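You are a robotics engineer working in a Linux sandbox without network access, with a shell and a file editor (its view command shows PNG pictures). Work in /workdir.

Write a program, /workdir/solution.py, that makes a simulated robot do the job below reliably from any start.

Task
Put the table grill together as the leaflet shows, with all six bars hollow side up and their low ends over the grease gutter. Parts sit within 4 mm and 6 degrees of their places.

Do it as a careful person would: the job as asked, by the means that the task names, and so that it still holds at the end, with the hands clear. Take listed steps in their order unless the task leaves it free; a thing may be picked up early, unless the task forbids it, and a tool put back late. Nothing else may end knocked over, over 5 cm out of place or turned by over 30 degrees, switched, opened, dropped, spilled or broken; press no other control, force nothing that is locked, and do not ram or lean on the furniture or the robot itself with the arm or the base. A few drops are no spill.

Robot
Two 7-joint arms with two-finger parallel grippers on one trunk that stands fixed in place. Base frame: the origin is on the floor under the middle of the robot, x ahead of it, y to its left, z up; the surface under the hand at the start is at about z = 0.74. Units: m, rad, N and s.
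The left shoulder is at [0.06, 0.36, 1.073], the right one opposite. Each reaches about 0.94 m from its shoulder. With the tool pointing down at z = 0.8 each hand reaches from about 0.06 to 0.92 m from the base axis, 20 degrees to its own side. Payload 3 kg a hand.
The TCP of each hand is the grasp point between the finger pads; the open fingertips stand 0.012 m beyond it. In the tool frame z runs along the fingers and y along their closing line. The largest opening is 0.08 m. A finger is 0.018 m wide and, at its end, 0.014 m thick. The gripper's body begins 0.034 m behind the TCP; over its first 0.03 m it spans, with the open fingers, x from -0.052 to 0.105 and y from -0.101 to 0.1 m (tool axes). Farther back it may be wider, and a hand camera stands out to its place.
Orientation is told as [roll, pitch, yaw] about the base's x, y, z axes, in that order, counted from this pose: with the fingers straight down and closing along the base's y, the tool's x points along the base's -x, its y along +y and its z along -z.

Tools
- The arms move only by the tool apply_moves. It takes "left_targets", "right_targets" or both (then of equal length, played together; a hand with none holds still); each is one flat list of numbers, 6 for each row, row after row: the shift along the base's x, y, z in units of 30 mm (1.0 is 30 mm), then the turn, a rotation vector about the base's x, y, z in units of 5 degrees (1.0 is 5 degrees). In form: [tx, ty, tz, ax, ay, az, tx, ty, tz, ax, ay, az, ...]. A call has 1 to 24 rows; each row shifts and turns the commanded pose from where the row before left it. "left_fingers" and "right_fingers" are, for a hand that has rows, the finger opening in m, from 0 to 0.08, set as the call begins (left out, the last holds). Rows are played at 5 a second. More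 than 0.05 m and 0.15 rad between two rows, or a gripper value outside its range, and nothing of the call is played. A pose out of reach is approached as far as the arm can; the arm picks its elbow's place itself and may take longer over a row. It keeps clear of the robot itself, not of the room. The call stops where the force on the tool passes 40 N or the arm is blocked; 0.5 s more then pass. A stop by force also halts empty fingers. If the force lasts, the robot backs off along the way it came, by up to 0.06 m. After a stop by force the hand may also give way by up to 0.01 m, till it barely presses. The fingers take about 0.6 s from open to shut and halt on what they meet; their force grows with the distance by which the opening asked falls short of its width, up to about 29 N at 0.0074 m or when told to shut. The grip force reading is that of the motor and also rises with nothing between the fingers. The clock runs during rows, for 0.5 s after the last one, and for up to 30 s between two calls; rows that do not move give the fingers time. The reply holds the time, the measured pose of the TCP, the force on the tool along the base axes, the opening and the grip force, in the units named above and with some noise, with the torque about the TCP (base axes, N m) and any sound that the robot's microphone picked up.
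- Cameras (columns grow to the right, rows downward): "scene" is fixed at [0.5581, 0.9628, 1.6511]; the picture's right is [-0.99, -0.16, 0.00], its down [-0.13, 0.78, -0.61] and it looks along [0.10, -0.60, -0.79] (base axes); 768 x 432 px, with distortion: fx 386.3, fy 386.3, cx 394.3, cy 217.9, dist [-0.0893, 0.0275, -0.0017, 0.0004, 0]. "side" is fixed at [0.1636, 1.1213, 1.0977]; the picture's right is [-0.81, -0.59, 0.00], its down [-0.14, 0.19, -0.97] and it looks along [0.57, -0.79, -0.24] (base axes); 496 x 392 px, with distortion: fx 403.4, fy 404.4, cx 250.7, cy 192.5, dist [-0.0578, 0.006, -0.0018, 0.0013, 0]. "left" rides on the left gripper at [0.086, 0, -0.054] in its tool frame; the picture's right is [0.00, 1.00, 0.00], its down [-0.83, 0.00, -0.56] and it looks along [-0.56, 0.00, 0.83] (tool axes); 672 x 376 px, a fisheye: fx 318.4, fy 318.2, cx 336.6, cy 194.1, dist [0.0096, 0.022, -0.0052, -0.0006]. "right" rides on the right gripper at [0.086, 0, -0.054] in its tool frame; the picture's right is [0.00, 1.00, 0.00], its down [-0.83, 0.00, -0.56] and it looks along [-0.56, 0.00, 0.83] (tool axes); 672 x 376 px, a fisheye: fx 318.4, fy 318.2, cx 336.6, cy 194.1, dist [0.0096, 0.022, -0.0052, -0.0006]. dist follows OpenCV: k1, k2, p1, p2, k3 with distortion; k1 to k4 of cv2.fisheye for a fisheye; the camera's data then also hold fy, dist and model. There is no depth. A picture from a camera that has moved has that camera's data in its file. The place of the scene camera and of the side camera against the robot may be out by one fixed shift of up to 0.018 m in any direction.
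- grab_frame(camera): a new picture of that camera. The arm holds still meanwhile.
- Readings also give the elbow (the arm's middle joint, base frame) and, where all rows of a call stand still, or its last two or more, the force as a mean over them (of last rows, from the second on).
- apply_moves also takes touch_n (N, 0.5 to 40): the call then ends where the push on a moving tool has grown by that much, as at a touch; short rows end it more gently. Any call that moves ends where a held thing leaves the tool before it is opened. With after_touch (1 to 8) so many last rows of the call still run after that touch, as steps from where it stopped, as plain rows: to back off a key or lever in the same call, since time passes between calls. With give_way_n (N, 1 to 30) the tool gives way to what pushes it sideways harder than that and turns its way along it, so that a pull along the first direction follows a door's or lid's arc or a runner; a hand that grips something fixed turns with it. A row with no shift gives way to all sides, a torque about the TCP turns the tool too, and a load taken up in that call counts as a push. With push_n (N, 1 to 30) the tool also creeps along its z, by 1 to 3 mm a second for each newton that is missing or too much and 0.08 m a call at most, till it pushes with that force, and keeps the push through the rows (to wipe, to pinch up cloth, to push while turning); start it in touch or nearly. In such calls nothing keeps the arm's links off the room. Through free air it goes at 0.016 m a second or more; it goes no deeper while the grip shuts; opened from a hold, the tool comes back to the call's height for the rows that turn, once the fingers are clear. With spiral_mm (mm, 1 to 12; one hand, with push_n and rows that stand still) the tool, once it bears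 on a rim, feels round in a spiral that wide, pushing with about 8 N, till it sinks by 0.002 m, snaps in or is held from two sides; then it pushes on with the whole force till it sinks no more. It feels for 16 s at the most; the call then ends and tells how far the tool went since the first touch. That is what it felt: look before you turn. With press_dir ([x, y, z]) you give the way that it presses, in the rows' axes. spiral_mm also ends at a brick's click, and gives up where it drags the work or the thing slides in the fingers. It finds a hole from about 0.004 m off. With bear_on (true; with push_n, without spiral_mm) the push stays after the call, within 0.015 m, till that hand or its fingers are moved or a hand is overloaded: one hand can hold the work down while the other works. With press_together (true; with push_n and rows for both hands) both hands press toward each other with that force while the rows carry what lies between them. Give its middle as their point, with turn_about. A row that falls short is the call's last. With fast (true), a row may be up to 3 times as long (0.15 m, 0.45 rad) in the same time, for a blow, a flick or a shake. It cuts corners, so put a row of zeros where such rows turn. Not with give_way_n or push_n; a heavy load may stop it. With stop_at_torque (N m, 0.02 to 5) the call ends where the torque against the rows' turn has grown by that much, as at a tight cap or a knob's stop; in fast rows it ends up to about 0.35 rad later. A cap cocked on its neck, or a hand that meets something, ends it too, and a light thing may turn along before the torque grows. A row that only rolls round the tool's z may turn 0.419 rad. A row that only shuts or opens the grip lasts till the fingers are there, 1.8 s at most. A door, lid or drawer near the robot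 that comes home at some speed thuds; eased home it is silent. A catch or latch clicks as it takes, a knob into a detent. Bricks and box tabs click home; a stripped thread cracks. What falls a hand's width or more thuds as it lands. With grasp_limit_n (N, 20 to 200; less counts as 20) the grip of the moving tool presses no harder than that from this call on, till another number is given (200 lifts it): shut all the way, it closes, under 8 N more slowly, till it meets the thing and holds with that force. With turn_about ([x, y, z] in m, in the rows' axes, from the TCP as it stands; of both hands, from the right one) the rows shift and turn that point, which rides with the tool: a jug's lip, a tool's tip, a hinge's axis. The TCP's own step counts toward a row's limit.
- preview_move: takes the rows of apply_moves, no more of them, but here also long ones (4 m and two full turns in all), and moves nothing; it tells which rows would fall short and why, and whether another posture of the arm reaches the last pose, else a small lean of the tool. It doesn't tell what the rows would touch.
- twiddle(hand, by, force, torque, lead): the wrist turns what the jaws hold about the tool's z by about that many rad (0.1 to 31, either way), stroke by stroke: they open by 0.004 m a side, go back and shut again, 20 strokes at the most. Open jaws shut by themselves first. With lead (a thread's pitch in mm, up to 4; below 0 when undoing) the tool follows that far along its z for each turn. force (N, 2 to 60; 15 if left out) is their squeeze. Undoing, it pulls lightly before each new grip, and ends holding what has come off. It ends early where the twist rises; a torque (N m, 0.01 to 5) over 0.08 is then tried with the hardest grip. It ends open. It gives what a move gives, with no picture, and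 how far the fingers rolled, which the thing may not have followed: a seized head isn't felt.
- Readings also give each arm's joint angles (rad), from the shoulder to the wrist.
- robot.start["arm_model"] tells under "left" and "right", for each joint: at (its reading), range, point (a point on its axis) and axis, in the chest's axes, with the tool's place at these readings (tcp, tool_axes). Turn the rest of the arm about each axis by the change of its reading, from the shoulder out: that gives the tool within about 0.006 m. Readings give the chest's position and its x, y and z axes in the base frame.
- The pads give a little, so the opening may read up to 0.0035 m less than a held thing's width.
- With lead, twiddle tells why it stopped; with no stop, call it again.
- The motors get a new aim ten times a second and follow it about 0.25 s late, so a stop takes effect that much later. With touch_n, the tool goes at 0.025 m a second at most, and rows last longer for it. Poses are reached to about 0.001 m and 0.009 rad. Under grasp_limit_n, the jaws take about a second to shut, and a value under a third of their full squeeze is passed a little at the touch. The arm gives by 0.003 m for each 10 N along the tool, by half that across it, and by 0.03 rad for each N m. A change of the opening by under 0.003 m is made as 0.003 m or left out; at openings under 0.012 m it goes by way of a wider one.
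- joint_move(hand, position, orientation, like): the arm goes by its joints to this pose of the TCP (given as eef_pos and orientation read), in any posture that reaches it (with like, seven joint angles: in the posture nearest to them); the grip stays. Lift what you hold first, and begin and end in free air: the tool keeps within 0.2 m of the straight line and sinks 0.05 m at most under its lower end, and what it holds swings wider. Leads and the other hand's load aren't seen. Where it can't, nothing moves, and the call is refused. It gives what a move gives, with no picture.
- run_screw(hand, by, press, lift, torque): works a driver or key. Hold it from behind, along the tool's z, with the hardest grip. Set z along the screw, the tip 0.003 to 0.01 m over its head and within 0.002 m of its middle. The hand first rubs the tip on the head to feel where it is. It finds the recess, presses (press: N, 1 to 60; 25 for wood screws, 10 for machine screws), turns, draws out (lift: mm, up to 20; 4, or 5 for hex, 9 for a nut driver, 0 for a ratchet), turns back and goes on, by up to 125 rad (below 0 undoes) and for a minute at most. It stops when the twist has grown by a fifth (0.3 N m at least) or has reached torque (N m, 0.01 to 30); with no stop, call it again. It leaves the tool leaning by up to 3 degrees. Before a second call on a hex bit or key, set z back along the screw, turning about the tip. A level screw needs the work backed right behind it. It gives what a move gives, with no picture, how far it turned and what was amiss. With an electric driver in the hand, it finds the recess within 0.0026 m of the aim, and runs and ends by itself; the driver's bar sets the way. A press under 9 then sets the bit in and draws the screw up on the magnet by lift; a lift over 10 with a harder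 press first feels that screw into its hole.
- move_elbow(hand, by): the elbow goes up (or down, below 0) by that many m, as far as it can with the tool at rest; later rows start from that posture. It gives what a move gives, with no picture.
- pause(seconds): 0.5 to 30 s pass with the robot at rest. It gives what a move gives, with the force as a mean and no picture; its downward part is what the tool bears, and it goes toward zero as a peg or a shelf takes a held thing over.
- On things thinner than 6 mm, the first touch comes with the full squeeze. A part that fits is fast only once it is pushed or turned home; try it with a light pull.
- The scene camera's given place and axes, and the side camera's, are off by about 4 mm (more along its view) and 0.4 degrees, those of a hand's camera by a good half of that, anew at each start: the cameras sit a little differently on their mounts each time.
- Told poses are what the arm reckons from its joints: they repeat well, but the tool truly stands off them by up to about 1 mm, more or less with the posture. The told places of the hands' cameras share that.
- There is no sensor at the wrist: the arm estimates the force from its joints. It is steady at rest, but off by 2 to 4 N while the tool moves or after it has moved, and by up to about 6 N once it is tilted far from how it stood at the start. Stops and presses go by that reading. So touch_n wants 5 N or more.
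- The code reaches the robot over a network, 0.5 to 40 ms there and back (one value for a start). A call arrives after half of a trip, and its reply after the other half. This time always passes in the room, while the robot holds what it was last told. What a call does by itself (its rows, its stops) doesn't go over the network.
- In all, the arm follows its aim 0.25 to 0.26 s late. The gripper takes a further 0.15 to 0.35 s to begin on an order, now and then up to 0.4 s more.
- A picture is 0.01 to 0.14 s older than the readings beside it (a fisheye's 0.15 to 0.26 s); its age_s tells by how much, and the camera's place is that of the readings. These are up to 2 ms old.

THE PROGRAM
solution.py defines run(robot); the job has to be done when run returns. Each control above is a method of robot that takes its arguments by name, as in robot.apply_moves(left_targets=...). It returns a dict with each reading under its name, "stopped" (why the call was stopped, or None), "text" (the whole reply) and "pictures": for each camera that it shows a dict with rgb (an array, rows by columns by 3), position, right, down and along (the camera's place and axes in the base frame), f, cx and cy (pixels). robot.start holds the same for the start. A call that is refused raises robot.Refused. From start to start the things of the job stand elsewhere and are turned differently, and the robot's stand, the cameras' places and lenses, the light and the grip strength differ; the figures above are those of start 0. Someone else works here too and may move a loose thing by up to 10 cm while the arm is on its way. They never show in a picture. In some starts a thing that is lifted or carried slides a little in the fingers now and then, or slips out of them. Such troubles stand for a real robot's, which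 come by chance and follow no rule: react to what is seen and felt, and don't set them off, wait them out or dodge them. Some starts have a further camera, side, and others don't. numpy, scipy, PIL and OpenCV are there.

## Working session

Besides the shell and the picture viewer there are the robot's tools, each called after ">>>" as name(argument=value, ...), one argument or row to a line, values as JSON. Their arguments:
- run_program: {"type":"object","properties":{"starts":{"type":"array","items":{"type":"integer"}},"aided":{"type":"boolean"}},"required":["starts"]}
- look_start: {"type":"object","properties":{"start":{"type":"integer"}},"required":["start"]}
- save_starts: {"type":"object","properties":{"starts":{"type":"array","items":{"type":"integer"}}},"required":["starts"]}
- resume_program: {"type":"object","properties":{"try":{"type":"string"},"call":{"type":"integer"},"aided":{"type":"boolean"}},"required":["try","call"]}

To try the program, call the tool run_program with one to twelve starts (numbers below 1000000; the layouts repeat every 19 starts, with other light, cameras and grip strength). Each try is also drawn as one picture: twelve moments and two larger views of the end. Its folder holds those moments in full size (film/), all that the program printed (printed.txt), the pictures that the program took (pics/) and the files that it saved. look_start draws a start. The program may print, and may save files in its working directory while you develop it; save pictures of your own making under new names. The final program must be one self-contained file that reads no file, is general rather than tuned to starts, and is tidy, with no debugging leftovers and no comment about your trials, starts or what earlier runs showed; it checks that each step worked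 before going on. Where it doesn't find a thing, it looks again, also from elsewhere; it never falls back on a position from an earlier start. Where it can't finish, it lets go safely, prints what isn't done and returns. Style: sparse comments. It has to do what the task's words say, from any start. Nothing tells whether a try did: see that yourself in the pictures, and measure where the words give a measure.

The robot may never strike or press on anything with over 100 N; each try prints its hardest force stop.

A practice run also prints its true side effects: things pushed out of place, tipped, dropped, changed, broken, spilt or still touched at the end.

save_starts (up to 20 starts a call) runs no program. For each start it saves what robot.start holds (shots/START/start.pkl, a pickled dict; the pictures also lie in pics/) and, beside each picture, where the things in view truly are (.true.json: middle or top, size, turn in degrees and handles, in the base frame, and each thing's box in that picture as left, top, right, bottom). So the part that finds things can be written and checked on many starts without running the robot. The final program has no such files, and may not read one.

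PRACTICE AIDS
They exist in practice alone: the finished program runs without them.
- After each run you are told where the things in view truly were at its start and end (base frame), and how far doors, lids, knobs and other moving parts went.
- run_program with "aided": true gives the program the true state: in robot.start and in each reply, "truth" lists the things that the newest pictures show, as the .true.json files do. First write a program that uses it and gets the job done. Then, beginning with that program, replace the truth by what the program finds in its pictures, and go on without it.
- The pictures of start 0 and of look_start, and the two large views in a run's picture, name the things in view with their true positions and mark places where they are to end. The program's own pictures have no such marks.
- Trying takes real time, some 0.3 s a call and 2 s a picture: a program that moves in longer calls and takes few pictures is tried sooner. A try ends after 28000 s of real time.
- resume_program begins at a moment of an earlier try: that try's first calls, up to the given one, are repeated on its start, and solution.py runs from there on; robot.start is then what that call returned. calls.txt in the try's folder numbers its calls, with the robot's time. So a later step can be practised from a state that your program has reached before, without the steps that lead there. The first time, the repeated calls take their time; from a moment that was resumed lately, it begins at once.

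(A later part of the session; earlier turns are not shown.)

```bash
cd /workdir && cp dev/final_v6.py solution.py && cat src/g_plan.py
```

```text
def outline(x, y, z, centre=(0, 0)):
    return box_cloud(np.array([x, y, 0]) * MM, 0.012) + np.array([*centre, z]) * MM


FOOTPRINT = np.vstack([outline(124, 89, 5), outline(160, 51, 46), outline(115, 20, 48, (0, -105))])
FEET = outline(106, 70, 0)
PINCHES = [shift(x * MM, y * MM, z * MM) @ turn(z=yaw * DEG) @ turn(x=lean * DEG) @ DOWNWARD for lean in (0, -14, 14)
           for x, y, z, yaw in [(0, -81, 57, 0), (-35, -81, 57, 0), (35, -81, 57, 0), (0, 81, 72, 0),
                                (-116, 0, 90, 90), (116, 0, 90, 90)]]
DIP = turn(x=50 * DEG) @ turn(z=-90 * DEG) @ TIPS @ shift(0.009)
DIP_OPENING = 0.04
PINCH_OPENING = 0.016
# Where fingertips go behind a wall of the brazier, which reaches further than a pinch but can only pull.
HOOKS = [turn(z=yaw * DEG) @ shift(0, (24 - wall) * MM, (top - 14) * MM) @ DIP
         for yaw, wall, top in ((0, 83, 62), (180, 83, 80), (90, 118, 98), (-90, 118, 98))]
# Where fingertips go into a tray, to pull it along -y.
DIPS = {GUTTER_KIND: [shift(x, 0, 0.007) for x in np.linspace(-0.03, 0.03, 5)],
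        PAN_KIND: [shift(0, -0.03, 0.012), turn(z=90 * DEG) @ shift(0, -0.077, 0.012)]}
PRESS_OPENING = 0.012
PRESSES = np.array([shift(x, 0, FLAT_KIND.top) @ turn(z=yaw * DEG) @ turn(y=tilt * DEG) @ TIPS
                    @ shift(np.sign(tilt) * 0.009) for x in np.arange(-0.108, 0.11, 0.036)
                    for yaw in range(0, 360, 30) for tilt in (0, -15, 15, 30, 45)])


@functools.lru_cache(None)
def built_up(kind, without=None):
    """The brazier's relief with the parts up to this kind in their places."""
    return Relief([(BRAZIER, np.eye(4))] + [(k.shape, place) for k in KINDS[:KINDS.index(kind) + 1]
                                            for i, place in enumerate(k.places) if (k, i) != (kind, without)])


@functools.lru_cache(None)
def placings(kind, place):
    """Tool poses for a place, in the brazier's frame, and the cost of having to let go above it."""
    tools = kind.places[place] @ HALF_TURNS[:, None] @ kind.grips
    rise = built_up(kind, place).overlap(tools, kind.hand)
    return tools, np.where(rise < kind.drop, np.clip(rise + 2 * MM, 0, None) * 100, np.inf)


def strain(arm, tools):
    """A cost that grows near the arm's limits and is infinite beyond them."""
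    slack, twist = arm.slack(tools), arm.heading(tools)[1]
    cost = np.clip(1 - slack / 0.02, 0, 1) ** 2 + 0.2 * (twist / arm.TWIST) ** 2
    return np.where((slack > 0) & (twist < arm.TWIST), cost, np.inf)


class Planner:
    """Chooses arms and grips, and where the brazier has to stand for them."""

    BLOCKED = 100.0
    DRAG = 3.0
    CLEARING = 4.0
    OVERHUNG = 6.0

    def __init__(self, scene, arms):
        self.scene, self.arms = scene, arms
        self.gutter = next((part for part in scene.todo(GUTTER_KIND) if part.carrier is None), None)
        self.reliefs = {}

    def around(self, part):
        if part not in self.reliefs:
            later = KINDS[KINDS.index(part.kind):] + [None]
            self.reliefs[part] = self.scene.relief([t for t in self.scene.loose() if t is not part and t.kind in later])
        return self.reliefs[part]

    def pick_costs(self, kind, pose, around, brazier):
        """Costs by arm, half turn and grip."""
        tools = pose @ HALF_TURNS[:, None] @ kind.grips
        costs = np.array([strain(arm, tools) for arm in self.arms])
        near = np.isfinite(costs).any(0)
        overlap = np.zeros(near.shape)
        overlap[near] = np.maximum(around.overlap(tools[near], kind.slim_hand),
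                                   built_up(kind, 0).overlap(inv(brazier) @ tools[near], kind.slim_hand))
        overhung = built_up(kind, 0).overlap(inv(brazier) @ pose, kind.rim) > 0
        return np.where(overlap < -1 * MM, costs + self.OVERHUNG * overhung, np.inf)

    def way_out(self, part):
        """The shortest level shift that takes a part out from under whatever overhangs it."""
        around = self.scene.relief([thing for thing in self.scene.things if thing is not part])
        shifts = np.array([shift(far * np.cos(way), far * np.sin(way))
                           for far in np.arange(0, 0.08, 0.01) for way in np.arange(16) * np.pi / 8])
        return shifts[np.argmax(around.overlap(shifts @ part.pose, part.kind.rim) < 0.01)]

    def shunned(self, part, grips):
        """Costs by arm, half turn and grip for being like a grip that has failed on the part."""
        costs = np.zeros((2, 2, len(grips)))
        for arm, failed in part.failed_grips:
            apart = (HALF_TURNS[:, None] @ grips - failed)[..., :3, :] * (1, 1, 1, 25)
            costs[self.arms.index(arm)] += 2 * np.exp(-(apart ** 2).sum((2, 3)))
        return costs

    def place_costs(self, kind, place, brazier):
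        tools, costs = placings(kind, place)
        return np.array([strain(arm, brazier @ tools) + costs + kind.costs for arm in self.arms])

    def pairing(self, kind, brazier):
        """Pairs the parts of a kind with its free places: a list of (cost, part, place)."""
        parts, places = self.scene.todo(kind), self.scene.free_places(kind)
        picks = [self.pick_costs(kind, part.pose, self.around(part), brazier).min(1) for part in parts]
        puts = [self.place_costs(kind, place, brazier).min(1) for place in places]
        table = np.reshape([min((a + b).min(), self.BLOCKED) for a in picks for b in puts], (len(parts), len(places)))
        return [(table[i, j], parts[i], places[j]) for i, j in zip(*linear_sum_assignment(table))]

    def drag(self, goal):
        """The best (cost, arm, grip, whether it only hooks) for sliding the brazier to the goal."""
        brazier = self.scene.brazier.pose
        way = unit(inv(brazier)[:2, :2] @ (goal - brazier)[:2, 3])
        options = [(np.inf, None, None, False)]
        for arm, (grip, hooks) in itertools.product(self.arms, self.handholds):
            if not hooks or way @ unit(grip[:2, 2]) < -0.95:
                lever = abs(grip[0, 3] * way[1] - grip[1, 3] * way[0])
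                awkward = (lever / 0.07) ** 2 + (8 if hooks else 50 * (1 + grip[2, 2]))
                options.append((strain(arm, np.array([brazier, goal]) @ grip).max() + awkward, arm, grip, hooks))
        return min(options, key=lambda option: option[0])

    def handholds(self):
        scene = self.scene
        riders, pose = scene.riders(scene.brazier), scene.brazier.pose
        grips = PINCHES + [part.seat @ shift(x, 0, 0.032) @ DOWNWARD for part in riders
                           if part.kind is RAIL_KIND and part.place is not None for x in np.arange(-0.09, 0.1, 0.018)]
        holds = [(grip @ half, False) for grip in grips for half in HALF_TURNS] + [(hook, True) for hook in HOOKS]
        hands = {False: hand_cloud(PINCH_OPENING, slim=True), True: hand_cloud(DIP_OPENING)}
        relief = scene.relief(scene.loose() + [scene.brazier] + riders)
        return [(grip, hooks) for grip, hooks in holds if relief.overlap(pose @ grip, hands[hooks]) < 0]

    def runs_into(self, relief, goal):
        """Whether the brazier would meet something on its way. It may move off from what is close to it."""
        start = self.scene.brazier.pose
        near = relief.overlap(np.linspace(start, goal, int(np.linalg.norm(goal - start) / 0.01) + 2), FOOTPRINT) > 0
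        return near[3 * near[0]:].any()

    def clearing(self):
        """The cost of setting the gutter aside."""
        picks = self.pick_costs(GUTTER_KIND, self.gutter.pose, self.around(self.gutter), self.scene.brazier.pose)
        return self.CLEARING if np.isfinite(picks).any() else np.inf

    def judge(self, goal, in_the_way):
        """The cost of the rest of the job with the brazier at the goal, and whether the gutter must be set aside."""
        total, clear = 0.0, False
        for rank, kind in enumerate(kind for kind in KINDS if kind.places):
            costs = [cost for cost, _, _ in self.pairing(kind, goal)]
            if kind is GUTTER_KIND and self.gutter:
                if goal is not self.scene.brazier.pose:
                    overshot = shift(*0.012 * unit((self.gutter.pose - goal)[:2, 3])) @ goal
                    costs = [max(costs[0], self.pairing(kind, overshot)[0][0])]
                aside = min(self.place_costs(kind, 0, goal).min(), self.BLOCKED) + self.clearing
                clear = in_the_way or aside < costs[0]
                costs = [aside] if clear else costs
            total += sum(cost * (1 if cost < self.BLOCKED else 7 ** (3 - rank)) for cost in costs)
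        return total, clear

    def stations(self):
        """Places for the brazier, the best first: (cost, pose, whether the gutter must be set aside)."""
        scene, here = self.scene, self.scene.brazier.pose
        fixed = scene.relief([thing for thing in scene.loose() if thing is not self.gutter])
        gutter = self.gutter and scene.relief([self.gutter])
        cost, clear = self.judge(here, False)
        found = [(cost, here, clear)]
        for dx, dy in itertools.product(np.arange(-0.28, 0.09, 0.02), np.arange(-0.16, 0.17, 0.02)):
            goal, length = shift(dx, dy) @ here, np.hypot(dx, dy)
            if length < 0.03 or not 0.03 < scene.inside_edge(carry(goal, FEET)) < 0.23 or self.runs_into(fixed, goal):
                continue
            effort = self.DRAG + 5 * length + self.drag(goal)[0]
            if effort < cost:
                rest, clear = self.judge(goal, gutter and self.runs_into(gutter, goal))
                found.append((effort + rest, goal, clear))
        return sorted([station for station in found if station[0] < np.inf], key=lambda station: station[0])

    def transfer(self, part, pick_costs, place_costs):
        """The best (cost, arm, grip in the part's frame, half turn at the place)."""
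        total = pick_costs[:, :, None] + place_costs[:, None]
        arm, before, after, grip = np.unravel_index(total.argmin(), total.shape)
        return total.min(), self.arms[arm], HALF_TURNS[before] @ part.kind.grips[grip], HALF_TURNS[before ^ after]

    def next_step(self):
        """The next arm, part, grip and berth, or None if no part can be done from here."""
        scene, brazier = self.scene, self.scene.brazier.pose
        kind = scene.next_kind()
        if kind is FLAT_KIND:
            return self.lift_flat(scene.todo(kind)[0])
        pairs = [pair for pair in self.pairing(kind, brazier) if pair[0] < self.BLOCKED]
        if not pairs:
            return None
        _, part, place = min(pairs, key=lambda pair: (scene.neighbours(pair[1]), pair[0]))
        picks = self.pick_costs(kind, part.pose, self.around(part), brazier) + self.shunned(part, kind.grips)
        _, arm, grip, half = self.transfer(part, picks, self.place_costs(kind, place, brazier))
        return arm, part, grip, Berth(kind.places[place] @ half, scene.brazier, place)

    def rail_arm(self):
        return min(self.arms, key=lambda arm: np.linalg.norm(arm.shoulder - self.scene.stands[1].pose[:3, 3]))

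    def lift_costs(self, rail, pose):
        """Costs by half turn and grip of lifting a fallen rail from a pose."""
        costs = self.pick_costs(FLAT_KIND, pose, self.around(rail), self.scene.brazier.pose)
        return (costs + FLAT_KIND.costs + self.shunned(rail, FLAT_KIND.grips))[self.arms.index(self.rail_arm())]

    def lift_flat(self, rail):
        costs = self.lift_costs(rail, rail.pose)
        half, grip = np.unravel_index(costs.argmin(), costs.shape)
        return costs.min() < np.inf and (self.rail_arm(), rail, HALF_TURNS[half] @ FLAT_KIND.grips[grip], None)

    def rail_grip(self, arm):
        """The grip with which an arm best sets a rail in the brazier, and the berth for it."""
        brazier, places = self.scene.brazier, self.scene.free_places(RAIL_KIND)
        costs = np.array([self.place_costs(RAIL_KIND, place, brazier.pose)[self.arms.index(arm)] for place in places])
        i, half, grip = np.unravel_index(costs.argmin(), costs.shape)
        return RAIL_KIND.grips[grip], Berth(RAIL_PLACES[places[i]] @ HALF_TURNS[half], brazier, places[i])

    def destination(self, arm, part, goal):
        """The goal for a held part if the arm reaches it, else another free place, if there is one."""
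        scene, kind = self.scene, part.kind
        others = [Berth(kind.places[place] @ half, scene.brazier, place)
                  for place in scene.free_places(kind) for half in HALF_TURNS if kind is scene.next_kind()]
        around = scene.relief([thing for thing in scene.things if thing is not part])
        for berth in [] if part.askew else [goal] + others:
            tool = berth.pose @ inv(part.seat)
            if arm.reaches(tool, 5 * MM) and around.overlap(tool, kind.slim_hand) < kind.drop + 3 * MM:
                return berth
        return None

    def touch(self, bar):
        """An arm, and a tool pose in the bar's frame with the fingertips on its edges."""
        options = []
        for x, tilt, half in itertools.product(np.linspace(-0.04, 0.04, 5), range(-30, 31, 10), HALF_TURNS):
            touch = half @ shift(x, 0, BAR_KIND.top) @ turn(y=tilt * DEG) @ TIPS @ shift(np.sign(tilt) * 0.009)
            awkward = (x / 0.04) ** 2 + (tilt / 15) ** 2
            options += [(strain(arm, bar.pose @ touch) + awkward, arm, touch) for arm in self.arms]
        return min(options, key=lambda option: option[0])[1:]

    def regrip(self, tray, goal):
        """An arm, a shallow grip on a tray that is near its goal, and the tool's pose to come down at."""
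        scene, kind = self.scene, tray.kind
        grips = shift(z=kind.top - 0.008 - carry(kind.grips, np.array([[0, 0, 0.012]]))[..., 2].min()) @ kind.grips
        both = HALF_TURNS[:, None] @ grips
        starts, ends = tray.pose @ both, goal @ both
        aside = ((ends - starts)[..., :3, 3] * starts[..., :3, 1]).sum(-1, keepdims=True)
        starts[..., :3, 3] += np.clip(aside, -3 * MM, 3 * MM) * starts[..., :3, 1]
        around = scene.relief([thing for thing in scene.things if thing is not tray])
        overlap = np.maximum(around.overlap(starts, kind.hand), around.overlap(ends, kind.hand))
        costs = np.array([strain(arm, starts) for arm in self.arms]) + self.shunned(tray, grips)
        costs += kind.costs + 500 * np.clip(overlap + 4 * MM, 0, None)
        arm, half, grip = np.unravel_index(costs.argmin(), costs.shape)
        return self.arms[arm], both[half, grip], starts[half, grip]

    def stranded(self, goal):
        """The loose parts that cannot be taken from where they lie, with the brazier at the goal."""
        parts = [pan for cost, pan, _ in self.pairing(PAN_KIND, goal) if cost >= self.BLOCKED and not pan.carrier]
        if self.scene.next_kind() is FLAT_KIND:
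            parts += [rail for rail in self.scene.todo(FLAT_KIND) if not self.lift_flat(rail)]
        return parts + [self.gutter] if self.gutter and self.clearing == np.inf else parts

    def draw_out(self, tray):
        """An arm, a leaning pose with its fingertips in the tray, and the shift that brings it within reach."""
        scene, kind = self.scene, tray.kind
        around, hand = scene.relief([thing for thing in scene.things if thing is not tray]), hand_cloud(DIP_OPENING)
        options = [(np.inf, None)]
        for half, spot, far in itertools.product(HALF_TURNS, DIPS[kind], (0.03, 0.045, 0.06, 0.075, 0.1)):
            way, dip = shift(*-far * (tray.pose @ half @ spot)[:3, 1]), half @ spot @ DIP
            track = np.linspace(tray.pose, way @ tray.pose, 4)
            end, tools = track[-1], track @ dip
            if (scene.inside_edge(carry(end, kind.rim)) < 0.017 or around.overlap(end, kind.room) > 0
                    or around.overlap(tools, hand).max() > -2 * MM):
                continue
            after = self.pick_costs(kind, end, self.around(tray), scene.brazier.pose) + kind.costs
            cost = after.min() + 6 * np.isinf(after).mean() + 30 * abs(inv(spot)[0, 3]) + 10 * far
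            options += [(cost + strain(arm, tools).max(), (arm, dip, way)) for arm in self.arms]
        return min(options, key=lambda option: option[0])[1]

    def slide_out(self, rail):
        """An arm, a pose with its fingertips on a fallen rail, and the shift to where the rail can be lifted."""
        scene, start, arm = self.scene, rail.pose, self.rail_arm()
        around, hand = scene.relief([thing for thing in scene.things if thing is not rail]), hand_cloud(PRESS_OPENING)
        presses = PRESSES[(around.overlap(start @ PRESSES, hand) < -2 * MM) & (strain(arm, start @ PRESSES) < np.inf)]
        hemmed = (around.depths(start, FLAT_KIND.rim) > 0).sum()
        options = [(np.inf, None)]
        for along, across in itertools.product(np.arange(-0.24, 0.25, 0.02), np.arange(-0.075, 0.08, 0.015)):
            far, way = np.hypot(along, across), shift(*on_table(start)[:2, :2] @ (along, across))
            track = np.linspace(start, way @ start, int(far / 0.025) + 2)
            if (not len(presses) or scene.inside_edge(track[-1, None, :3, 3]) < 0.05
                    or (around.depths(track, FLAT_KIND.rim) > 0).sum(1).max() > hemmed):
                continue
            short = shift(*way[:2, 3] * (1 - 0.01 / max(far, 0.01)))
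            after = max(self.lift_costs(rail, move @ resting(start)).min() for move in (way, short))
            if after < np.inf:
                tools = track[:, None] @ presses
                costs = strain(arm, tools).max(0) + 5 * (1 + presses[:, 2, 2]) + 20 * np.abs(presses[:, 0, 3])
                costs[around.overlap(tools, hand).max(0) > -2 * MM] = np.inf
                options.append((after + 20 * far + costs.min(), (arm, presses[costs.argmin()], way)))
        return min(options, key=lambda option: option[0])[1]

    def set_aside(self, goal):
        """Arm, grip and a free spot for the gutter, from which it can be hung once the brazier is at the goal."""
        scene, gutter, here = self.scene, self.gutter, self.scene.brazier.pose
        others = [(thing.shape, thing.pose) for thing in scene.loose() if thing is not gutter]
        around = Relief(others, TABLE_Z)
        taken = Relief(others + [(BRAZIER, pose) for pose in (here, (here + goal) / 2, goal)], TABLE_Z)
        picks = self.pick_costs(GUTTER_KIND, gutter.pose, around, here)
        hangs = self.place_costs(GUTTER_KIND, 0, goal)
        span = [thing.pose[1, 3] for thing in scene.things]
        options = [(np.inf, None)]
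        for x, y, yaw in itertools.product(np.arange(0.036, 0.26, 0.02), np.arange(min(span), max(span), 0.03),
                                           (0, 45, 90, 135)):
            spot = shift(x + scene.front[0] + scene.front[1] * y, y, TABLE_Z) @ turn(z=yaw * DEG)
            margin = scene.inside_edge(carry(spot, GUTTER.points))
            if margin < 0.02 or taken.overlap(spot, GUTTER_KIND.room) > 0:
                continue
            puts = self.pick_costs(GUTTER_KIND, spot, around, here) + GUTTER_KIND.costs
            cost, arm, grip, half = self.transfer(gutter, picks, puts)
            overshot = shift(*0.02 * unit((spot - goal)[:2, 3])) @ goal
            cost += self.transfer(gutter, self.pick_costs(GUTTER_KIND, spot, around, overshot), hangs)[0]
            cost += 2 * np.linalg.norm((spot - gutter.pose)[:2, 3]) + 0.02 / margin
            options.append((cost, (arm, grip, spot @ half)))
        return min(options, key=lambda option: option[0])[1]
```

```bash
cd /workdir && cat src/i_job.py
```

```text
class Job(Lookout):
    PATIENCE = 15
    DRAGS = 7
    MEETING = shift(0.68, 0, TABLE_Z + 0.26)

    def __init__(self, robot):
        super().__init__(robot)
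        self.robot = robot
        self.arranged, self.drags, self.done = False, 0, False
        self.origin = self.goal = self.grip = None

    def grasp(self, arm, part, grip, tool, kind=None):
        kind = kind or part.kind
        if arm.feel_to(tool):
            arm.fingers(0.0)
            if abs(arm.opening - kind.width) < 1.5 * MM:
                return
            arm.fingers(kind.gap)
        part.failed_grips.append((arm, grip))
        raise Trouble(f"the fingers did not get hold of the {part.name}")

    def pick(self, arm, part, grip, goal):
        kind, base = part.kind, part.carrier or part
        self.use(arm)
        hover = shift(z=kind.top - carry(grip, [0, 0, 0.012])[2] + 0.014)
        views = [arm.overlook(part.pose[:3, 3], part.pose @ grip, kind.gap)]
        self.locate(base, views)
        arm.travel(hover @ part.pose @ grip)
        views.append(arm.look())
        self.locate(base, views)
        if base is not part and not self.measure(part, views, spread(2, 0.7, 1, 1, 0.3, 0.3)):
            part.lost = True
            raise Trouble(f"the {part.name} is no longer where it was")
        arm.slide(shift(z=-5 * MM) @ hover @ part.pose @ grip)
        self.grasp(arm, part, grip, part.pose @ grip)
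        out = Planner(self.scene, self.arms).way_out(part) @ arm.aim
        self.origin, self.goal, self.grip = Berth(part.seat, part.carrier), goal, grip
        part.carrier, part.seat = arm, inv(grip)
        arm.follow([shift(z=3 * MM) @ arm.aim, shift(z=3 * MM) @ out, shift(z=0.04) @ out], 0.005)

    def clearance(self, part, pose):
        """How far over a pose the held part must be let go, for the hand to stay off the other things."""
        around = self.scene.relief([thing for thing in self.scene.things if thing is not part])
        overlap = around.overlap(pose @ inv(part.seat), part.kind.hand)
        return np.clip(overlap + 2 * MM, 0.3 * MM, part.kind.drop + 2 * MM)

    def place(self, arm, part, berth):
        def tool(height):
            return shift(z=height) @ berth.pose @ inv(part.seat)

        def look():
            views.append(self.look_holding(arm, part))
            if berth.carrier:
                self.locate(berth.carrier, views)
            elif len(views) == 1:
                self.watch(views[0])

        views, hover = [], part.kind.hover
        high = max(arm.CLEAR_Z + 0.02 - tool(0)[2, 3], hover + 0.02)
        arm.travel(tool(high))
        look()
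        arm.slide(tool(high - 0.01))
        for offset in (0, 0, 1, -1, 0):
            if not arm.feel_to(tool(hover)):
                raise Trouble(f"the {part.name} met something")
            look()
            aside = shift(y=offset * MM)
            height = self.clearance(part, berth.pose)
            arm.slide(tool(hover - 5 * MM) @ aside)
            arm.feel_to(tool(height) @ aside)
            look()
            if close(shift(z=-height) @ part.pose, berth.pose, 3, 3):
                self.let_go(arm, part, berth)
                return
            arm.slide(shift(z=hover - height) @ arm.aim, step=0.005)
        part.askew = True
        raise Trouble(f"the {part.name} did not go home")

    def let_go(self, arm, part, berth):
        arm.fingers(part.kind.gap)
        part.seat, part.carrier, part.place = berth.seat, berth.carrier, berth.place
        arm.slide(shift(z=0.03) @ arm.aim, step=0.005)

    def put_back(self, part):
        """Lowers a part to where it came from, which also levels it in the fingers."""
        arm, tool = part.carrier, self.origin.pose @ self.grip
        arm.travel(shift(z=0.02) @ arm.aim)
        arm.travel(shift(z=0.16) @ tool)
        arm.feel_to(tool)
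        self.let_go(arm, part, self.origin)
        part.lost, part.askew = True, False

    def hand_over(self, rail, taker, grip, pose):
        """Holds a fallen rail at a pose in the air, where the other hand takes it by its faces."""
        giver, leaver = rail.carrier, taker
        giver.travel(pose @ inv(rail.seat))
        taker.travel(rail.pose @ grip @ shift(z=-0.08), 0.026)
        self.check_hold(giver, rail)
        try:
            self.grasp(taker, rail, grip, rail.pose @ grip, RAIL_KIND)
            giver.fingers(giver.opening + 0.02)
            rail.carrier, rail.seat, leaver = taker, inv(grip), giver
        finally:
            leaver.slide(leaver.aim @ shift(z=-0.08))

    def turn_up(self, rail):
        """Gets a fallen rail upright: the other hand takes it by its foot, then gives it back by its notched edge."""
        giver, scene = rail.carrier, self.scene
        taker, = (arm for arm in self.arms if arm is not giver)
        free_end = -np.sign(inv(rail.seat)[0, 3])
        if giver.opening > FLAT_KIND.width / 2:
            pose = self.MEETING @ HALF_TURNS[int(giver.side < 0)] @ turn(x=-45 * DEG)
            grips = LYING @ shift(0.036 * free_end, 0, 0.01) @ HALF_TURNS
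            self.hand_over(rail, taker, min(grips, key=lambda grip: taker.heading(pose @ grip)[1]), pose)
        else:
            grip, goal = Planner(scene, self.arms).rail_grip(taker)
            half = HALF_TURNS[int(grip[0, 3] * free_end < 0)]
            self.hand_over(rail, taker, LYING @ half @ grip, self.MEETING @ HALF_TURNS[int(taker.side < 0)])
            rail.become(RAIL_KIND)
            rail.seat, self.grip, self.goal = inv(grip), grip, goal
            self.origin = Berth(facing(scene.stands[1].pose @ RAIL_SEATS[0], rail.pose))

    def deliver(self, part):
        arm, scene = part.carrier, self.scene
        self.check_hold(arm, part)
        self.use(arm)
        if part.flat:
            return self.turn_up(part)
        berth = Planner(scene, self.arms).destination(arm, part, self.goal)
        if berth is None:
            part.failed_grips.append((arm, self.grip))
            return self.put_back(part)
        self.place(arm, part, berth)
        if part.place is not None:
            self.inspect(arm, [part] + [other for other in scene.riders(scene.brazier)
                                        if other is not part and other.kind is part.kind and other.place is not None])

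    def adjust(self, tray):
        """Takes a placed tray by its rim again and shifts it by what it is off."""
        brazier, kind = self.scene.brazier, tray.kind
        seat = facing(kind.places[tray.place], tray.seat)
        arm, grip, start = Planner(self.scene, self.arms).regrip(tray, brazier.pose @ seat)
        start = inv(brazier.pose) @ start
        self.use(arm)
        views = [arm.overlook(brazier.pose[:3, 3] + 0.06 * UP, brazier.pose @ start, kind.gap)]
        self.locate(brazier, views)
        arm.travel(shift(z=0.03) @ brazier.pose @ start)
        self.locate(brazier, views + [arm.look()])
        arm.slide(shift(z=0.02) @ brazier.pose @ start)
        self.grasp(arm, tray, grip, brazier.pose @ start)
        goal = brazier.pose @ seat @ grip
        arm.follow([shift(z=2 * MM) @ arm.aim, shift(z=2 * MM) @ goal, goal], 0.002)
        self.let_go(arm, tray, Berth(seat, brazier, tray.place))
        self.inspect(arm, [tray])

    def nudge(self, part):
        """Slides a bar along its notches by the friction of the fingertips on its edges."""
        brazier = self.scene.brazier
        arm, touch = Planner(self.scene, self.arms).touch(part)
        self.use(arm)
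        arm.travel(shift(z=0.02) @ part.pose @ touch, 0.012)
        self.locate(brazier, [arm.look()])
        arm.slide(shift(z=0.008) @ part.pose @ touch)
        arm.slide(shift(z=TABLE_Z - brazier.pose[2, 3] - 3 * MM) @ part.pose @ touch, step=0.002)
        way = (inv(part.seat) @ part.kind.places[part.place])[0, 3]
        arm.slide(shift(*part.pose[:3, 0] * (way + np.sign(way) * 1.5 * MM)) @ arm.aim, step=0.002)
        arm.slide(shift(z=0.02) @ arm.aim, step=0.005)
        part.seat = part.seat @ shift(way)
        self.inspect(arm, [part])

    def drag(self, arm, grip, hooks, goal):
        """Slides the brazier by fingers hooked behind its wall, or by a pinch that takes some weight off its feet."""
        brazier, opening = self.scene.brazier, DIP_OPENING if hooks else PINCH_OPENING
        self.use(arm)
        views = [arm.overlook(carry(brazier.pose, [0, 0, 0.06]), brazier.pose @ grip, opening, 0.3)]
        self.watch(views[0])
        arm.travel(shift(z=0.035) @ brazier.pose @ grip)
        self.locate(brazier, views + [arm.look()])
        if not arm.feel_to(brazier.pose @ grip):
            raise Trouble("the fingers did not get round the brazier's wall")
        arm.fingers(opening if hooks else 0.0)
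        if hooks or 2 * MM < arm.opening < 8 * MM:
            self.drags += 1
            end, eased = shift(*(goal - brazier.pose)[:2, 3]) @ arm.aim, shift(z=0 if hooks else 4 * MM)
            arm.follow([eased @ arm.aim, eased @ end, end], 0.008)
            brazier.put(shift(*(arm.pose - brazier.pose @ grip)[:2, 3]) @ brazier.pose)
        arm.fingers(opening)
        arm.slide(shift(z=0.03) @ arm.aim, step=0.005)
        self.locate(brazier, [arm.overlook(carry(brazier.pose, [0, 0, 0.06]), arm.pose)])

    def draw_out(self, part, arm, dip, way):
        """Pulls a part within reach with the fingertips, which press on a fallen rail or dip into a tray.
        In the gutter they bear on both rims, which keeps it from tipping."""
        self.use(arm)
        views = [arm.overlook(part.pose[:3, 3], part.pose @ dip, PRESS_OPENING if part.flat else DIP_OPENING)]
        self.watch(views[0])
        arm.travel(shift(z=0.028) @ part.settled @ dip)
        self.locate(part, views + [arm.look()])
        self.drags += 1
        part.lost = True
        if part.flat:
            arm.feel_to(shift(z=-6 * MM) @ part.settled @ dip)
            arm.slide(shift(z=-2.5 * MM) @ arm.aim)
        if part.flat or arm.feel_to(part.settled @ dip, 4 * MM):
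            arm.slide(way @ arm.aim, step=0.004)
            part.put(way @ part.pose)
        arm.slide(shift(z=0.03) @ arm.aim, step=0.005)

    def arrange(self):
        """Takes one step towards a layout in which the arms reach every part and place. Tells whether there was one."""
        planner = Planner(self.scene, self.arms)
        stations = planner.stations()
        for part in planner.stranded(stations[0][1]):
            pull = self.drags < self.DRAGS and (planner.slide_out if part.flat else planner.draw_out)(part)
            if pull:
                self.draw_out(part, *pull)
                return True
        for _, goal, clear in stations:
            aside = clear and planner.set_aside(goal)
            if aside:
                arm, grip, spot = aside
                self.pick(arm, planner.gutter, grip, Berth(spot))
                return True
            if not clear and goal is self.scene.brazier.pose:
                break
            if not clear and self.drags < self.DRAGS:
                self.drag(*planner.drag(goal)[1:], goal)
                return True
        return False

    def advance(self):
        move = self.arranged and Planner(self.scene, self.arms).next_step()
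        if move:
            self.pick(*move)
        elif self.arrange():
            self.arranged = False
        elif self.arranged:
            raise Stuck(f"no arm can take a {self.scene.next_kind().name} to its place")
        else:
            self.arranged = True

    def step(self):
        scene = self.scene
        lost = [thing for thing in scene.things if thing.lost]
        held, astray = scene.held(), scene.astray()
        if self.overview is None:
            self.survey()
        elif lost:
            self.arranged = False
            self.find(lost[0])
        elif held:
            self.deliver(held[0])
        elif astray:
            astray[0].corrections += 1
            (self.nudge if astray[0].kind is BAR_KIND else self.adjust)(astray[0])
        elif not scene.todo():
            arm = min(self.arms, key=lambda arm: np.linalg.norm((arm.pose - scene.brazier.pose)[:3, 3]))
            self.use(arm)
            self.inspect(arm, [part for part in scene.parts if part.kind in (GUTTER_KIND, BAR_KIND)])
            self.done = not scene.todo() and not scene.astray()
        else:
            self.advance()

    def work(self):
        troubles = 0
        for _ in range(120):
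            try:
                self.step()
            except Trouble as trouble:
                print(f"Trying again: {trouble}.")
                troubles += 1
            if self.done:
                return
            if troubles > self.PATIENCE:
                break
        raise Stuck("too many steps went wrong")

    def finish(self):
        """Sets down what is still held and takes the hands away."""
        for _ in range(3):
            with contextlib.suppress(Trouble, self.robot.Refused):
                for part in self.scene.held():
                    self.check_hold(part.carrier, part)
                    self.put_back(part)
                return self.use(None)


def run(robot):
    job = Job(robot)
    try:
        job.work()
    except (Stuck, robot.Refused) as reason:
        print(f"Stopping: {reason}.")
    job.finish()
    left = [part.name for part in job.scene.parts if not part.sits(4, 6)]
    if left:
        print("Not in place:", ", ".join(f"{left.count(name)} x {name}" for name in dict.fromkeys(left)))
    else:
        print("The grill is put together.")
```

```bash
cd /workdir && cat src/a_base.py src/b_shapes.py src/c_parts.py src/e_arm.py
```

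```text
import contextlib
import functools
import itertools

import cv2
import numpy as np
from scipy.ndimage import gaussian_filter1d, grey_dilation
from scipy.optimize import linear_sum_assignment
from scipy.spatial.transform import Rotation

MM = 0.001
DEG = np.pi / 180
TABLE_Z = 0.74
UP = np.array([0.0, 0.0, 1.0])
DOWNWARD = np.diag([-1.0, 1.0, -1.0, 1.0])


def shift(x=0.0, y=0.0, z=0.0):
    T = np.eye(4)
    T[:3, 3] = x, y, z
    return T


def turn(x=0.0, y=0.0, z=0.0):
    T = np.eye(4)
    T[:3, :3] = Rotation.from_rotvec([x, y, z]).as_matrix()
    return T


def from_vector(v):
    return shift(*v[:3]) @ turn(*v[3:])


def to_vector(T):
    return np.r_[T[:3, 3], Rotation.from_matrix(T[:3, :3]).as_rotvec()]


def inv(T):
    return np.linalg.inv(T)


def carry(T, points):
    if T.ndim > 2:
        return points @ T[..., :3, :3].swapaxes(-1, -2) + T[..., None, :3, 3]
    return np.asarray(points) @ T[:3, :3].T + T[:3, 3]


def wrap(angle):
    return (angle + np.pi) % (2 * np.pi) - np.pi


def unit(v):
    return v / np.maximum(np.linalg.norm(v, axis=-1, keepdims=True), 1e-12)


def box_cloud(half, spacing):
    """Points on a box's surface."""
    axes = [np.linspace(-h, h, int(np.ceil(2 * h / spacing)) + 1) for h in half]
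    grid = np.stack(np.meshgrid(*axes), -1).reshape(-1, 3)
    return grid[(np.abs(grid) > half - 1e-9).any(1)]


class Shape:
    """Solid boxes, and samples of edges: point, direction, both faces' normals, and whether the picture gets
    brighter (1) or darker (-1) outwards, on the shape's outline and within it."""

    def __init__(self, boxes, edges=()):
        self.boxes, self.edges = boxes, np.reshape(edges, (-1, 14))
        self.frames = np.array([inv(frame) for frame, _ in boxes])
        self.halves = np.array([half for _, half in boxes])
        self.points, self.tangents, self.n1, self.n2, self.shades = np.split(self.edges, [3, 6, 9, 12], axis=1)

    def cloud(self):
        return np.vstack([carry(frame, box_cloud(half, 3.5 * MM)) for frame, half in self.boxes])

    def in_boxes(self, points):
        return carry(self.frames, points)

    def contains(self, points):
        return (np.abs(self.in_boxes(points)) < self.halves[:, None]).all(2).any(0)

    def cuts(self, eye, points, near=0.0, far=1.0, margin=0.0):
        """Which rays from the eye meet the shape between these fractions of the way to the points."""
        start = self.in_boxes(eye[None])
        ray = self.in_boxes(points) - start
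        ray[np.abs(ray) < 1e-12] = 1e-12
        half = self.halves[:, None] + margin
        a, b = (-half - start) / ray, (half - start) / ray
        return (np.maximum(np.minimum(a, b).max(2), near) < np.minimum(np.maximum(a, b).min(2), far)).any(0)


def joined(items):
    """One shape from (shape, pose) pairs."""
    edges = [np.c_[carry(T, s.points), np.hstack([v @ T[:3, :3].T for v in (s.tangents, s.n1, s.n2)]), s.shades]
             for s, T in items]
    return Shape([(T @ frame, half) for s, T in items for frame, half in s.boxes], np.vstack(edges))


class Sketch:
    """Builds a shape from measures in mm."""

    def __init__(self):
        self.boxes, self.lines = [], []

    def solid(self, lo, hi, frame=np.eye(4)):
        lo, hi = np.array(lo) * MM, np.array(hi) * MM
        self.boxes.append((frame @ shift(*(lo + hi) / 2), np.abs(hi - lo) / 2))

    def prism(self, outline, axis, lo, hi):
        """Edges of an anticlockwise outline that is drawn out along an axis."""
        u, v, w = np.eye(3)[[i for i in range(3) if i != axis] + [axis]]
        corners = [a * u + b * v for a, b in outline]
        sides = [unit(b - a) for a, b in zip(corners, corners[1:] + corners[:1])]
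        normals = [s @ v * u - s @ u * v for s in sides]
        for i, a in enumerate(corners):
            b = corners[(i + 1) % len(corners)]
            self.lines += [(a + lo * w, b + lo * w, normals[i], -w, 0), (a + hi * w, b + hi * w, normals[i], w, 0)]
            if sides[i] @ normals[i - 1] < -0.5:
                self.lines.append((a + lo * w, a + hi * w, normals[i - 1], normals[i], 0))

    def block(self, lo, hi):
        lo, hi = np.minimum(lo, hi), np.maximum(lo, hi)
        self.solid(lo, hi)
        self.prism([(lo[0], lo[1]), (hi[0], lo[1]), (hi[0], hi[1]), (lo[0], hi[1])], 2, lo[2], hi[2])

    def ring(self, length, width, z, level, inward, shade=0, corner=0.0):
        """The edges between a level face, which looks up (1) or down (-1), and four walls with rounded corners."""
        corners = np.array([(-length, -width, z), (length, -width, z), (length, width, z), (-length, width, z)])
        for a, b in zip(corners, np.roll(corners, -1, 0)):
            along = unit(b - a)
            self.lines.append((a + corner * along, b - corner * along, level * UP, inward * np.cross(UP, along), shade))

    def shape(self, spacing=4.0, dark=False):
        rows = []
        for a, b, n1, n2, shade in self.lines:
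            length = np.linalg.norm(b - a)
            count = int(np.clip(length / spacing, 2, 36)) if length > 4.5 else 0
            rows += [np.r_[(a + (b - a) * s / length) * MM, (b - a) / length, n1, n2, dark, shade]
                     for s in np.linspace(2.2, length - 2.2, count)]
        s = Shape(self.boxes, rows)
        probes = (s.n1 + s.n2, s.n1 - 0.3 * s.n2, s.n2 - 0.3 * s.n1)
        front, *sides = (s.contains(s.points + 0.4 * MM * probe) for probe in probes)
        return Shape(self.boxes, s.edges[~front & (sides[0] == sides[1])])
def brazier_shape(length=118.0, width=83.0, wall=4.0, foot=21.0, floor=24.0, front=62.0, rear=80.0, top=98.0,
                  slot_y=60.0, slot=4.0, front_seat=74.0, rear_seat=82.0, hook_x=75.0, hook_w=7.0,
                  hook_z=58.0, hook_y=119.0, lip=67.0):
    """x along the rails, y from the hooks to the rear wall, z up from the table."""
    s = Sketch()
    inner = length - wall
    s.solid((-length, -width, foot), (length, width, floor))
    s.block((-inner, -width, foot), (inner, wall - width, front))
    s.block((-inner, width - wall, foot), (inner, width, rear))
    steps = [(-width, top), (-slot_y - slot, front_seat), (-slot_y + slot, top),
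             (slot_y - slot, rear_seat), (slot_y + slot, top), (width, top)]
    spans = [(a, b, z) for (a, z), (b, _) in zip(steps, steps[1:])]
    outline = [(-width, foot), (width, foot)] + [p for a, b, z in spans[::-1] for p in ((b, z), (a, z))]
    s.ring(inner, width - wall, floor, 1, 1)
    for side in (-1, 1):
        lo, hi = sorted((side * inner, side * length))
        s.prism(outline, 0, lo, hi)
        for a, b, z in spans:
            s.solid((lo, a, foot), (hi, b, z))
        x = side * hook_x
        s.block((x - hook_w, 3 - hook_y, hook_z - 4), (x + hook_w, -width, hook_z))
        s.block((x - hook_w, -hook_y, hook_z - 4), (x + hook_w, 3 - hook_y, lip))
        s.solid((side * 138, -45, 52), (side * 154, 45, 68))
        for y in (-62, 62):
            s.solid((side * 90, y - 8, 0), (side * 106, y + 8, foot))
    return s.shape(dark=True)


def tray_shape(length, width, height, corner, wall=2.2, floor=5.5):
    """The floor is given as high as the rounding at the walls' foot makes it look."""
    s = Sketch()
    s.solid((-length, -width, 0), (length, width, floor))
    for side in (-1, 1):
        s.solid((-length, side * width, 0), (length, side * (width - wall), height))
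        s.solid((side * length, -width, 0), (side * (length - wall), width, height))
    s.ring(length, width, 0, -1, -1, 0, corner)
    s.ring(length, width, height, 1, -1, 0, corner)
    s.ring(length - wall, width - wall, height, 1, 1, -1, corner - wall)
    s.ring(length - 4.1, width - 4.1, floor, 1, 1, 1, corner - 4.1)
    return s.shape(1.6)


def rail_shape(length=128.0, half=3.0, top=42.0, depth=9.0, ear=12.0, body=113.0, foot=109.0):
    s = Sketch()
    notches = [p for x in np.arange(90, -91, -36) for p in ((x + depth, top), (x, top - depth), (x - depth, top))]
    end = [(foot, 0), (body, 7), (body, ear), (length, ear), (length, top)]
    s.prism(end + notches + [(-x, z) for x, z in end[::-1]], 1, -half, half)
    s.solid((-foot, -half, 0), (foot, half, ear))
    s.solid((-length, -half, ear), (length, half, top - depth))
    for x in np.arange(-108, 109, 36):
        s.solid((x - 9, -half, top - depth), (x + 9, half, top))
    return s.shape(3.0)


def bar_shape(length=95.0, edge=12.0, rim=3.3):
    """x along the bar, z up from the keel of the V."""
    s = Sketch()
    section = [(0, 0), (edge, edge), (edge, edge + rim), (0, rim), (-edge, edge + rim), (-edge, edge)]
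    s.prism(section, 0, -length, length)
    leg, sheet = edge * 2 ** 0.5, rim / 2 ** 0.5
    s.solid((-length, 0, 0), (length, leg, sheet), turn(x=45 * DEG))
    s.solid((-length, 0, 0), (length, sheet, leg), turn(x=45 * DEG))
    for side in (-1, 1):
        s.solid((-length, side * (edge - 0.3), edge), (length, side * edge, edge + rim))
    return s.shape(2.5, dark=True)


def rail_stand_shape():
    s = Sketch()
    s.block((-95, -50, 0), (95, 50, 10))
    for x, y, side in itertools.product((-75, 75), (-25, 25), (-1, 1)):
        s.block((x - 12, y + side * 3.5, 10), (x + 12, y + side * 15.5, 24))
    return s.shape()


def bar_stand_shape():
    s = Sketch()
    s.solid((-70, -120, 0), (70, 120, 8))
    for x in (-60, 60):
        s.solid((x - 6, -120, 8), (x + 6, 120, 20))
        for y in range(-120, 121, 40):
            s.solid((x - 6, max(y - 12, -120), 20), (x + 6, min(y + 12, 120), 28))
    return Shape(s.boxes)


def hand_shape(opening):
    s = Sketch()
    gap = opening / 2 / MM
    for side in (-1, 1):
        s.solid((-9, side * gap, -6), (9, side * (gap + 14), 11))
        s.solid((-9, side * (gap + 8), -14), (9, side * (gap + 19), -6))
        s.solid((-10, side * (gap + 12), -24), (10, side * (gap + 24), -14))
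        s.solid((-11, side * (gap + 4), -34), (11, side * (gap + 27), -24))
    s.solid((-28, -101, -130), (28, 101, -34))
    return Shape(s.boxes)


def fingertip_edges(opening):
    """Points, directions and the way out of the dark pad, in the tool frame, of the fingertips' edges in view."""
    lines = [((9, 2, 8.85), (9, 7.7, 8.85), (0, 0, 1)), ((9, 9.2, -4.7), (9, 9.2, 7.3), (0, 1, 0)),
             ((9, 14.1, -4.7), (9, 14.1, 7.3), (0, 0, 0)), ((9, 3, -6.2), (9, 7.7, -6.2), (0, 0, 0)),
             ((-8.4, 2, -6.2), (-8.4, 7.2, -6.2), (-1, 0, 0)), ((-6.4, 8.2, -6.2), (7, 8.2, -6.2), (0, 1, 0))]
    one = np.array(lines) * MM
    one[:, :2, 1] += opening / 2
    start, end, outward = np.vstack([one, one * (1, -1, 1)]).swapaxes(0, 1)
    points = np.linspace(start, end, 8, axis=1).reshape(-1, 3)
    return points, np.repeat(unit(end - start), 8, axis=0), np.repeat(unit(outward), 8, axis=0)


BRAZIER = brazier_shape()
PAN = tray_shape(101.7, 54.7, 26.9, 6.0)
GUTTER = tray_shape(109.7, 13.7, 18.8, 4.1)
RAIL = rail_shape()
LYING = shift(0, -0.021, 0.003) @ turn(x=-90 * DEG)
FLAT_RAIL = joined([(RAIL, LYING)])
BAR = bar_shape()
RAIL_STAND = rail_stand_shape()
BAR_STAND = bar_stand_shape()
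RAIL_SEATS = [shift(0, y, 0.010) for y in (-0.025, 0.025)]
BAR_SEATS = [shift(0, y, 0.021) for y in np.linspace(-0.1, 0.1, 6)]

# The places in the brazier's frame, as the leaflet shows them.
PAN_PLACE = shift(0, 0, 0.024)
RAIL_PLACES = [shift(0, 0.060, 0.070), shift(0, -0.060, 0.062)]
GUTTER_PLACE = shift(0, -0.0995, 0.058)
BAR_PLACES = [shift(x, -0.012, 0.0984) @ turn(x=np.arctan2(8, 120)) @ turn(z=90 * DEG)
              for x in np.linspace(-0.09, 0.09, 6)]


class Trouble(Exception):
    """A step did not work out, and can be tried again."""


class Stuck(Exception):
    """There is no way to go on."""


CAMERA = np.array([0.086, 0, -0.054])
SIGHT = np.array([-np.sin(27 * DEG), 0, np.cos(27 * DEG)])


class Arm:
    SPAN = 0.708
    TWIST = 150 * DEG
    CLEAR_Z = TABLE_Z + 0.18

    def __init__(self, robot, name):
        self.robot, self.name = robot, name
        self.side = 1 if name == "left" else -1
        self.shoulder = np.array(robot.start["chest position"]) + robot.start["arm_model"][name]["point"][1]
        self.home = shift(0.42, self.side * 0.56, 1.06) @ DOWNWARD
        self.read(robot.start)
        self.aim, self.easy_posture = self.pose, list(self.joints)
        picture = robot.start["pictures"][name]
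        axes = Rotation.from_matrix(np.array([picture["right"], picture["down"], picture["along"]]).T)
        self.mount = inv(self.pose) @ from_vector(np.r_[picture["position"], axes.as_rotvec()])

    def read(self, reply):
        self.pose = shift(*reply[self.name + "_eef_pos"])
        self.pose[:3, :3] = Rotation.from_euler("xyz", reply[self.name + "_orientation"]).as_matrix() @ DOWNWARD[:3, :3]
        self.opening = reply[self.name + "_gripper_width"]
        self.joints = reply[self.name + "_joint angles"]

    def look(self):
        return View(self.robot.grab_frame(camera=self.name)["pictures"][self.name], self.pose, self.opening, self.mount)

    def slack(self, poses):
        """How much nearer than the arm's full stretch these tool poses are."""
        axis = poses[..., :3, 2]
        back = self.shoulder - poses[..., :3, 3] + 0.2069 * axis
        along = (back * axis).sum(-1)
        aside = np.linalg.norm(back - along[..., None] * axis, axis=-1)
        return self.SPAN - np.hypot(along, aside - 0.088)

    def heading(self, poses):
        """The tool's yaw, unwound to the wrist's range, and its distance from that range's middle."""
        out = poses[..., :2, 3] - self.shoulder[:2]
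        middle = np.arctan2(out[..., 1], out[..., 0]) - self.side * 45 * DEG
        twist = wrap(np.arctan2(-poses[..., 1, 0] - poses[..., 0, 1], poses[..., 1, 1] - poses[..., 0, 0]) - middle)
        return middle + twist, np.abs(twist)

    def reaches(self, pose, stretch=0.0):
        return self.slack(pose) > -stretch and self.heading(pose)[1] < self.TWIST + 20 * stretch

    def drawn_in(self, pose):
        """The pose, moved towards the shoulder as far as it takes to reach it."""
        inward = unit(self.shoulder[:2] - pose[:2, 3])
        while self.slack(pose) < -0.004:
            pose = shift(*0.004 * inward) @ pose
        return pose

    def between(self, a, b, step):
        ends = []
        for pose in (a, b):
            yaw = self.heading(pose)[0]
            ends.append(np.r_[pose[:3, 3], yaw, to_vector(turn(z=-yaw) @ pose @ DOWNWARD)[3:]])
        change = ends[1] - ends[0]
        count = int(max(np.linalg.norm(change[:3]) / step, np.linalg.norm(change[3:]) / min(3 * step, 0.12))) + 1
        return [shift(*v[:3]) @ turn(z=v[3]) @ turn(*v[4:]) @ DOWNWARD for v in np.linspace(*ends, count + 1)[1:]]

    def play(self, poses, opening=None, touch=None):
        """Runs through the poses and comes to rest. Tells whether nothing stopped the arm."""
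        rows, last = [], self.aim
        for pose in poses:
            move, spin = pose[:3, 3] - last[:3, 3], to_vector(pose @ inv(last))[3:]
            count = int(max(np.linalg.norm(move) / 0.048, np.linalg.norm(spin) / 0.14)) + 1
            rows += [np.r_[move / 0.03, spin / (5 * DEG)] / count] * count
            last = pose
        rows += [np.zeros(6)] * 2
        options = {} if touch is None else {"touch_n": touch}
        if opening is not None:
            options[self.name + "_fingers"] = float(opening)
        for i in range(0, len(rows), 24):
            reply = self.robot.apply_moves(**{self.name + "_targets": np.ravel(rows[i:i + 24]).tolist()}, **options)
            self.read(reply)
            if reply["stopped"]:
                self.aim = self.pose
                return False
        miss = to_vector(inv(last) @ self.pose)
        self.aim = last @ from_vector(miss * (0.3 if np.abs(miss[:3]).max() < 3 * MM else 1.0))
        return True

    def slide(self, pose, opening=None, touch=None, step=0.01):
        return self.play(self.between(self.aim, pose, step), opening, touch)

    def follow(self, corners, step):
        return self.play(sum((self.between(a, b, step) for a, b in zip([self.aim] + corners, corners)), []))

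    def fingers(self, opening):
        self.play([self.aim] * 2, opening)

    def travel(self, pose, opening=None):
        """Goes to a pose by way of the free air over the table's things."""
        corners = [self.aim] + [shift(z=max(self.CLEAR_Z - T[2, 3], 0)) @ T for T in (self.aim, pose)]
        path = self.between(*corners[:2], 0.02) + self.between(*corners[1:], 0.04)
        if not self.play([self.drawn_in(T) for T in path], opening):
            raise Trouble(f"the {self.name} arm was stopped on its way")
        if pose[2, 3] < self.CLEAR_Z and not self.feel_to(pose):
            raise Trouble(f"the {self.name} hand met something")

    def unwind(self):
        """Goes back to an easy posture if the upper arm has turned far round."""
        if max(abs(self.joints[0]), abs(self.joints[2])) > 1.8:
            self.travel(self.home)
            self.read(self.robot.joint_move(hand=self.name, position=self.home[:3, 3].tolist(),
                                            orientation=[0.0, 0.0, 0.0], like=self.easy_posture))
            self.aim = self.pose

    def feel_to(self, pose, within=2 * MM):
        """A guarded straight move. One stop may be noise in the force reading, so it tries twice."""
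        return any(self.slide(pose, touch=7.0) or np.linalg.norm((self.pose - pose)[:3, 3]) < within for _ in range(2))

    def overlook(self, point, tool, opening=None, distance=0.28):
        """Takes a picture of a point from above, with about the yaw of a given tool pose."""
        for tilt in (15, 5, -5, -15):
            pose = turn(z=self.heading(tool)[0]) @ turn(y=tilt * DEG) @ DOWNWARD
            pose = shift(*point - carry(pose, CAMERA + distance * SIGHT)) @ pose
            pose[2, 3] = max(pose[2, 3], self.CLEAR_Z)
            if self.slack(pose) > -0.02:
                break
        self.travel(pose, opening)
        return self.look()
```

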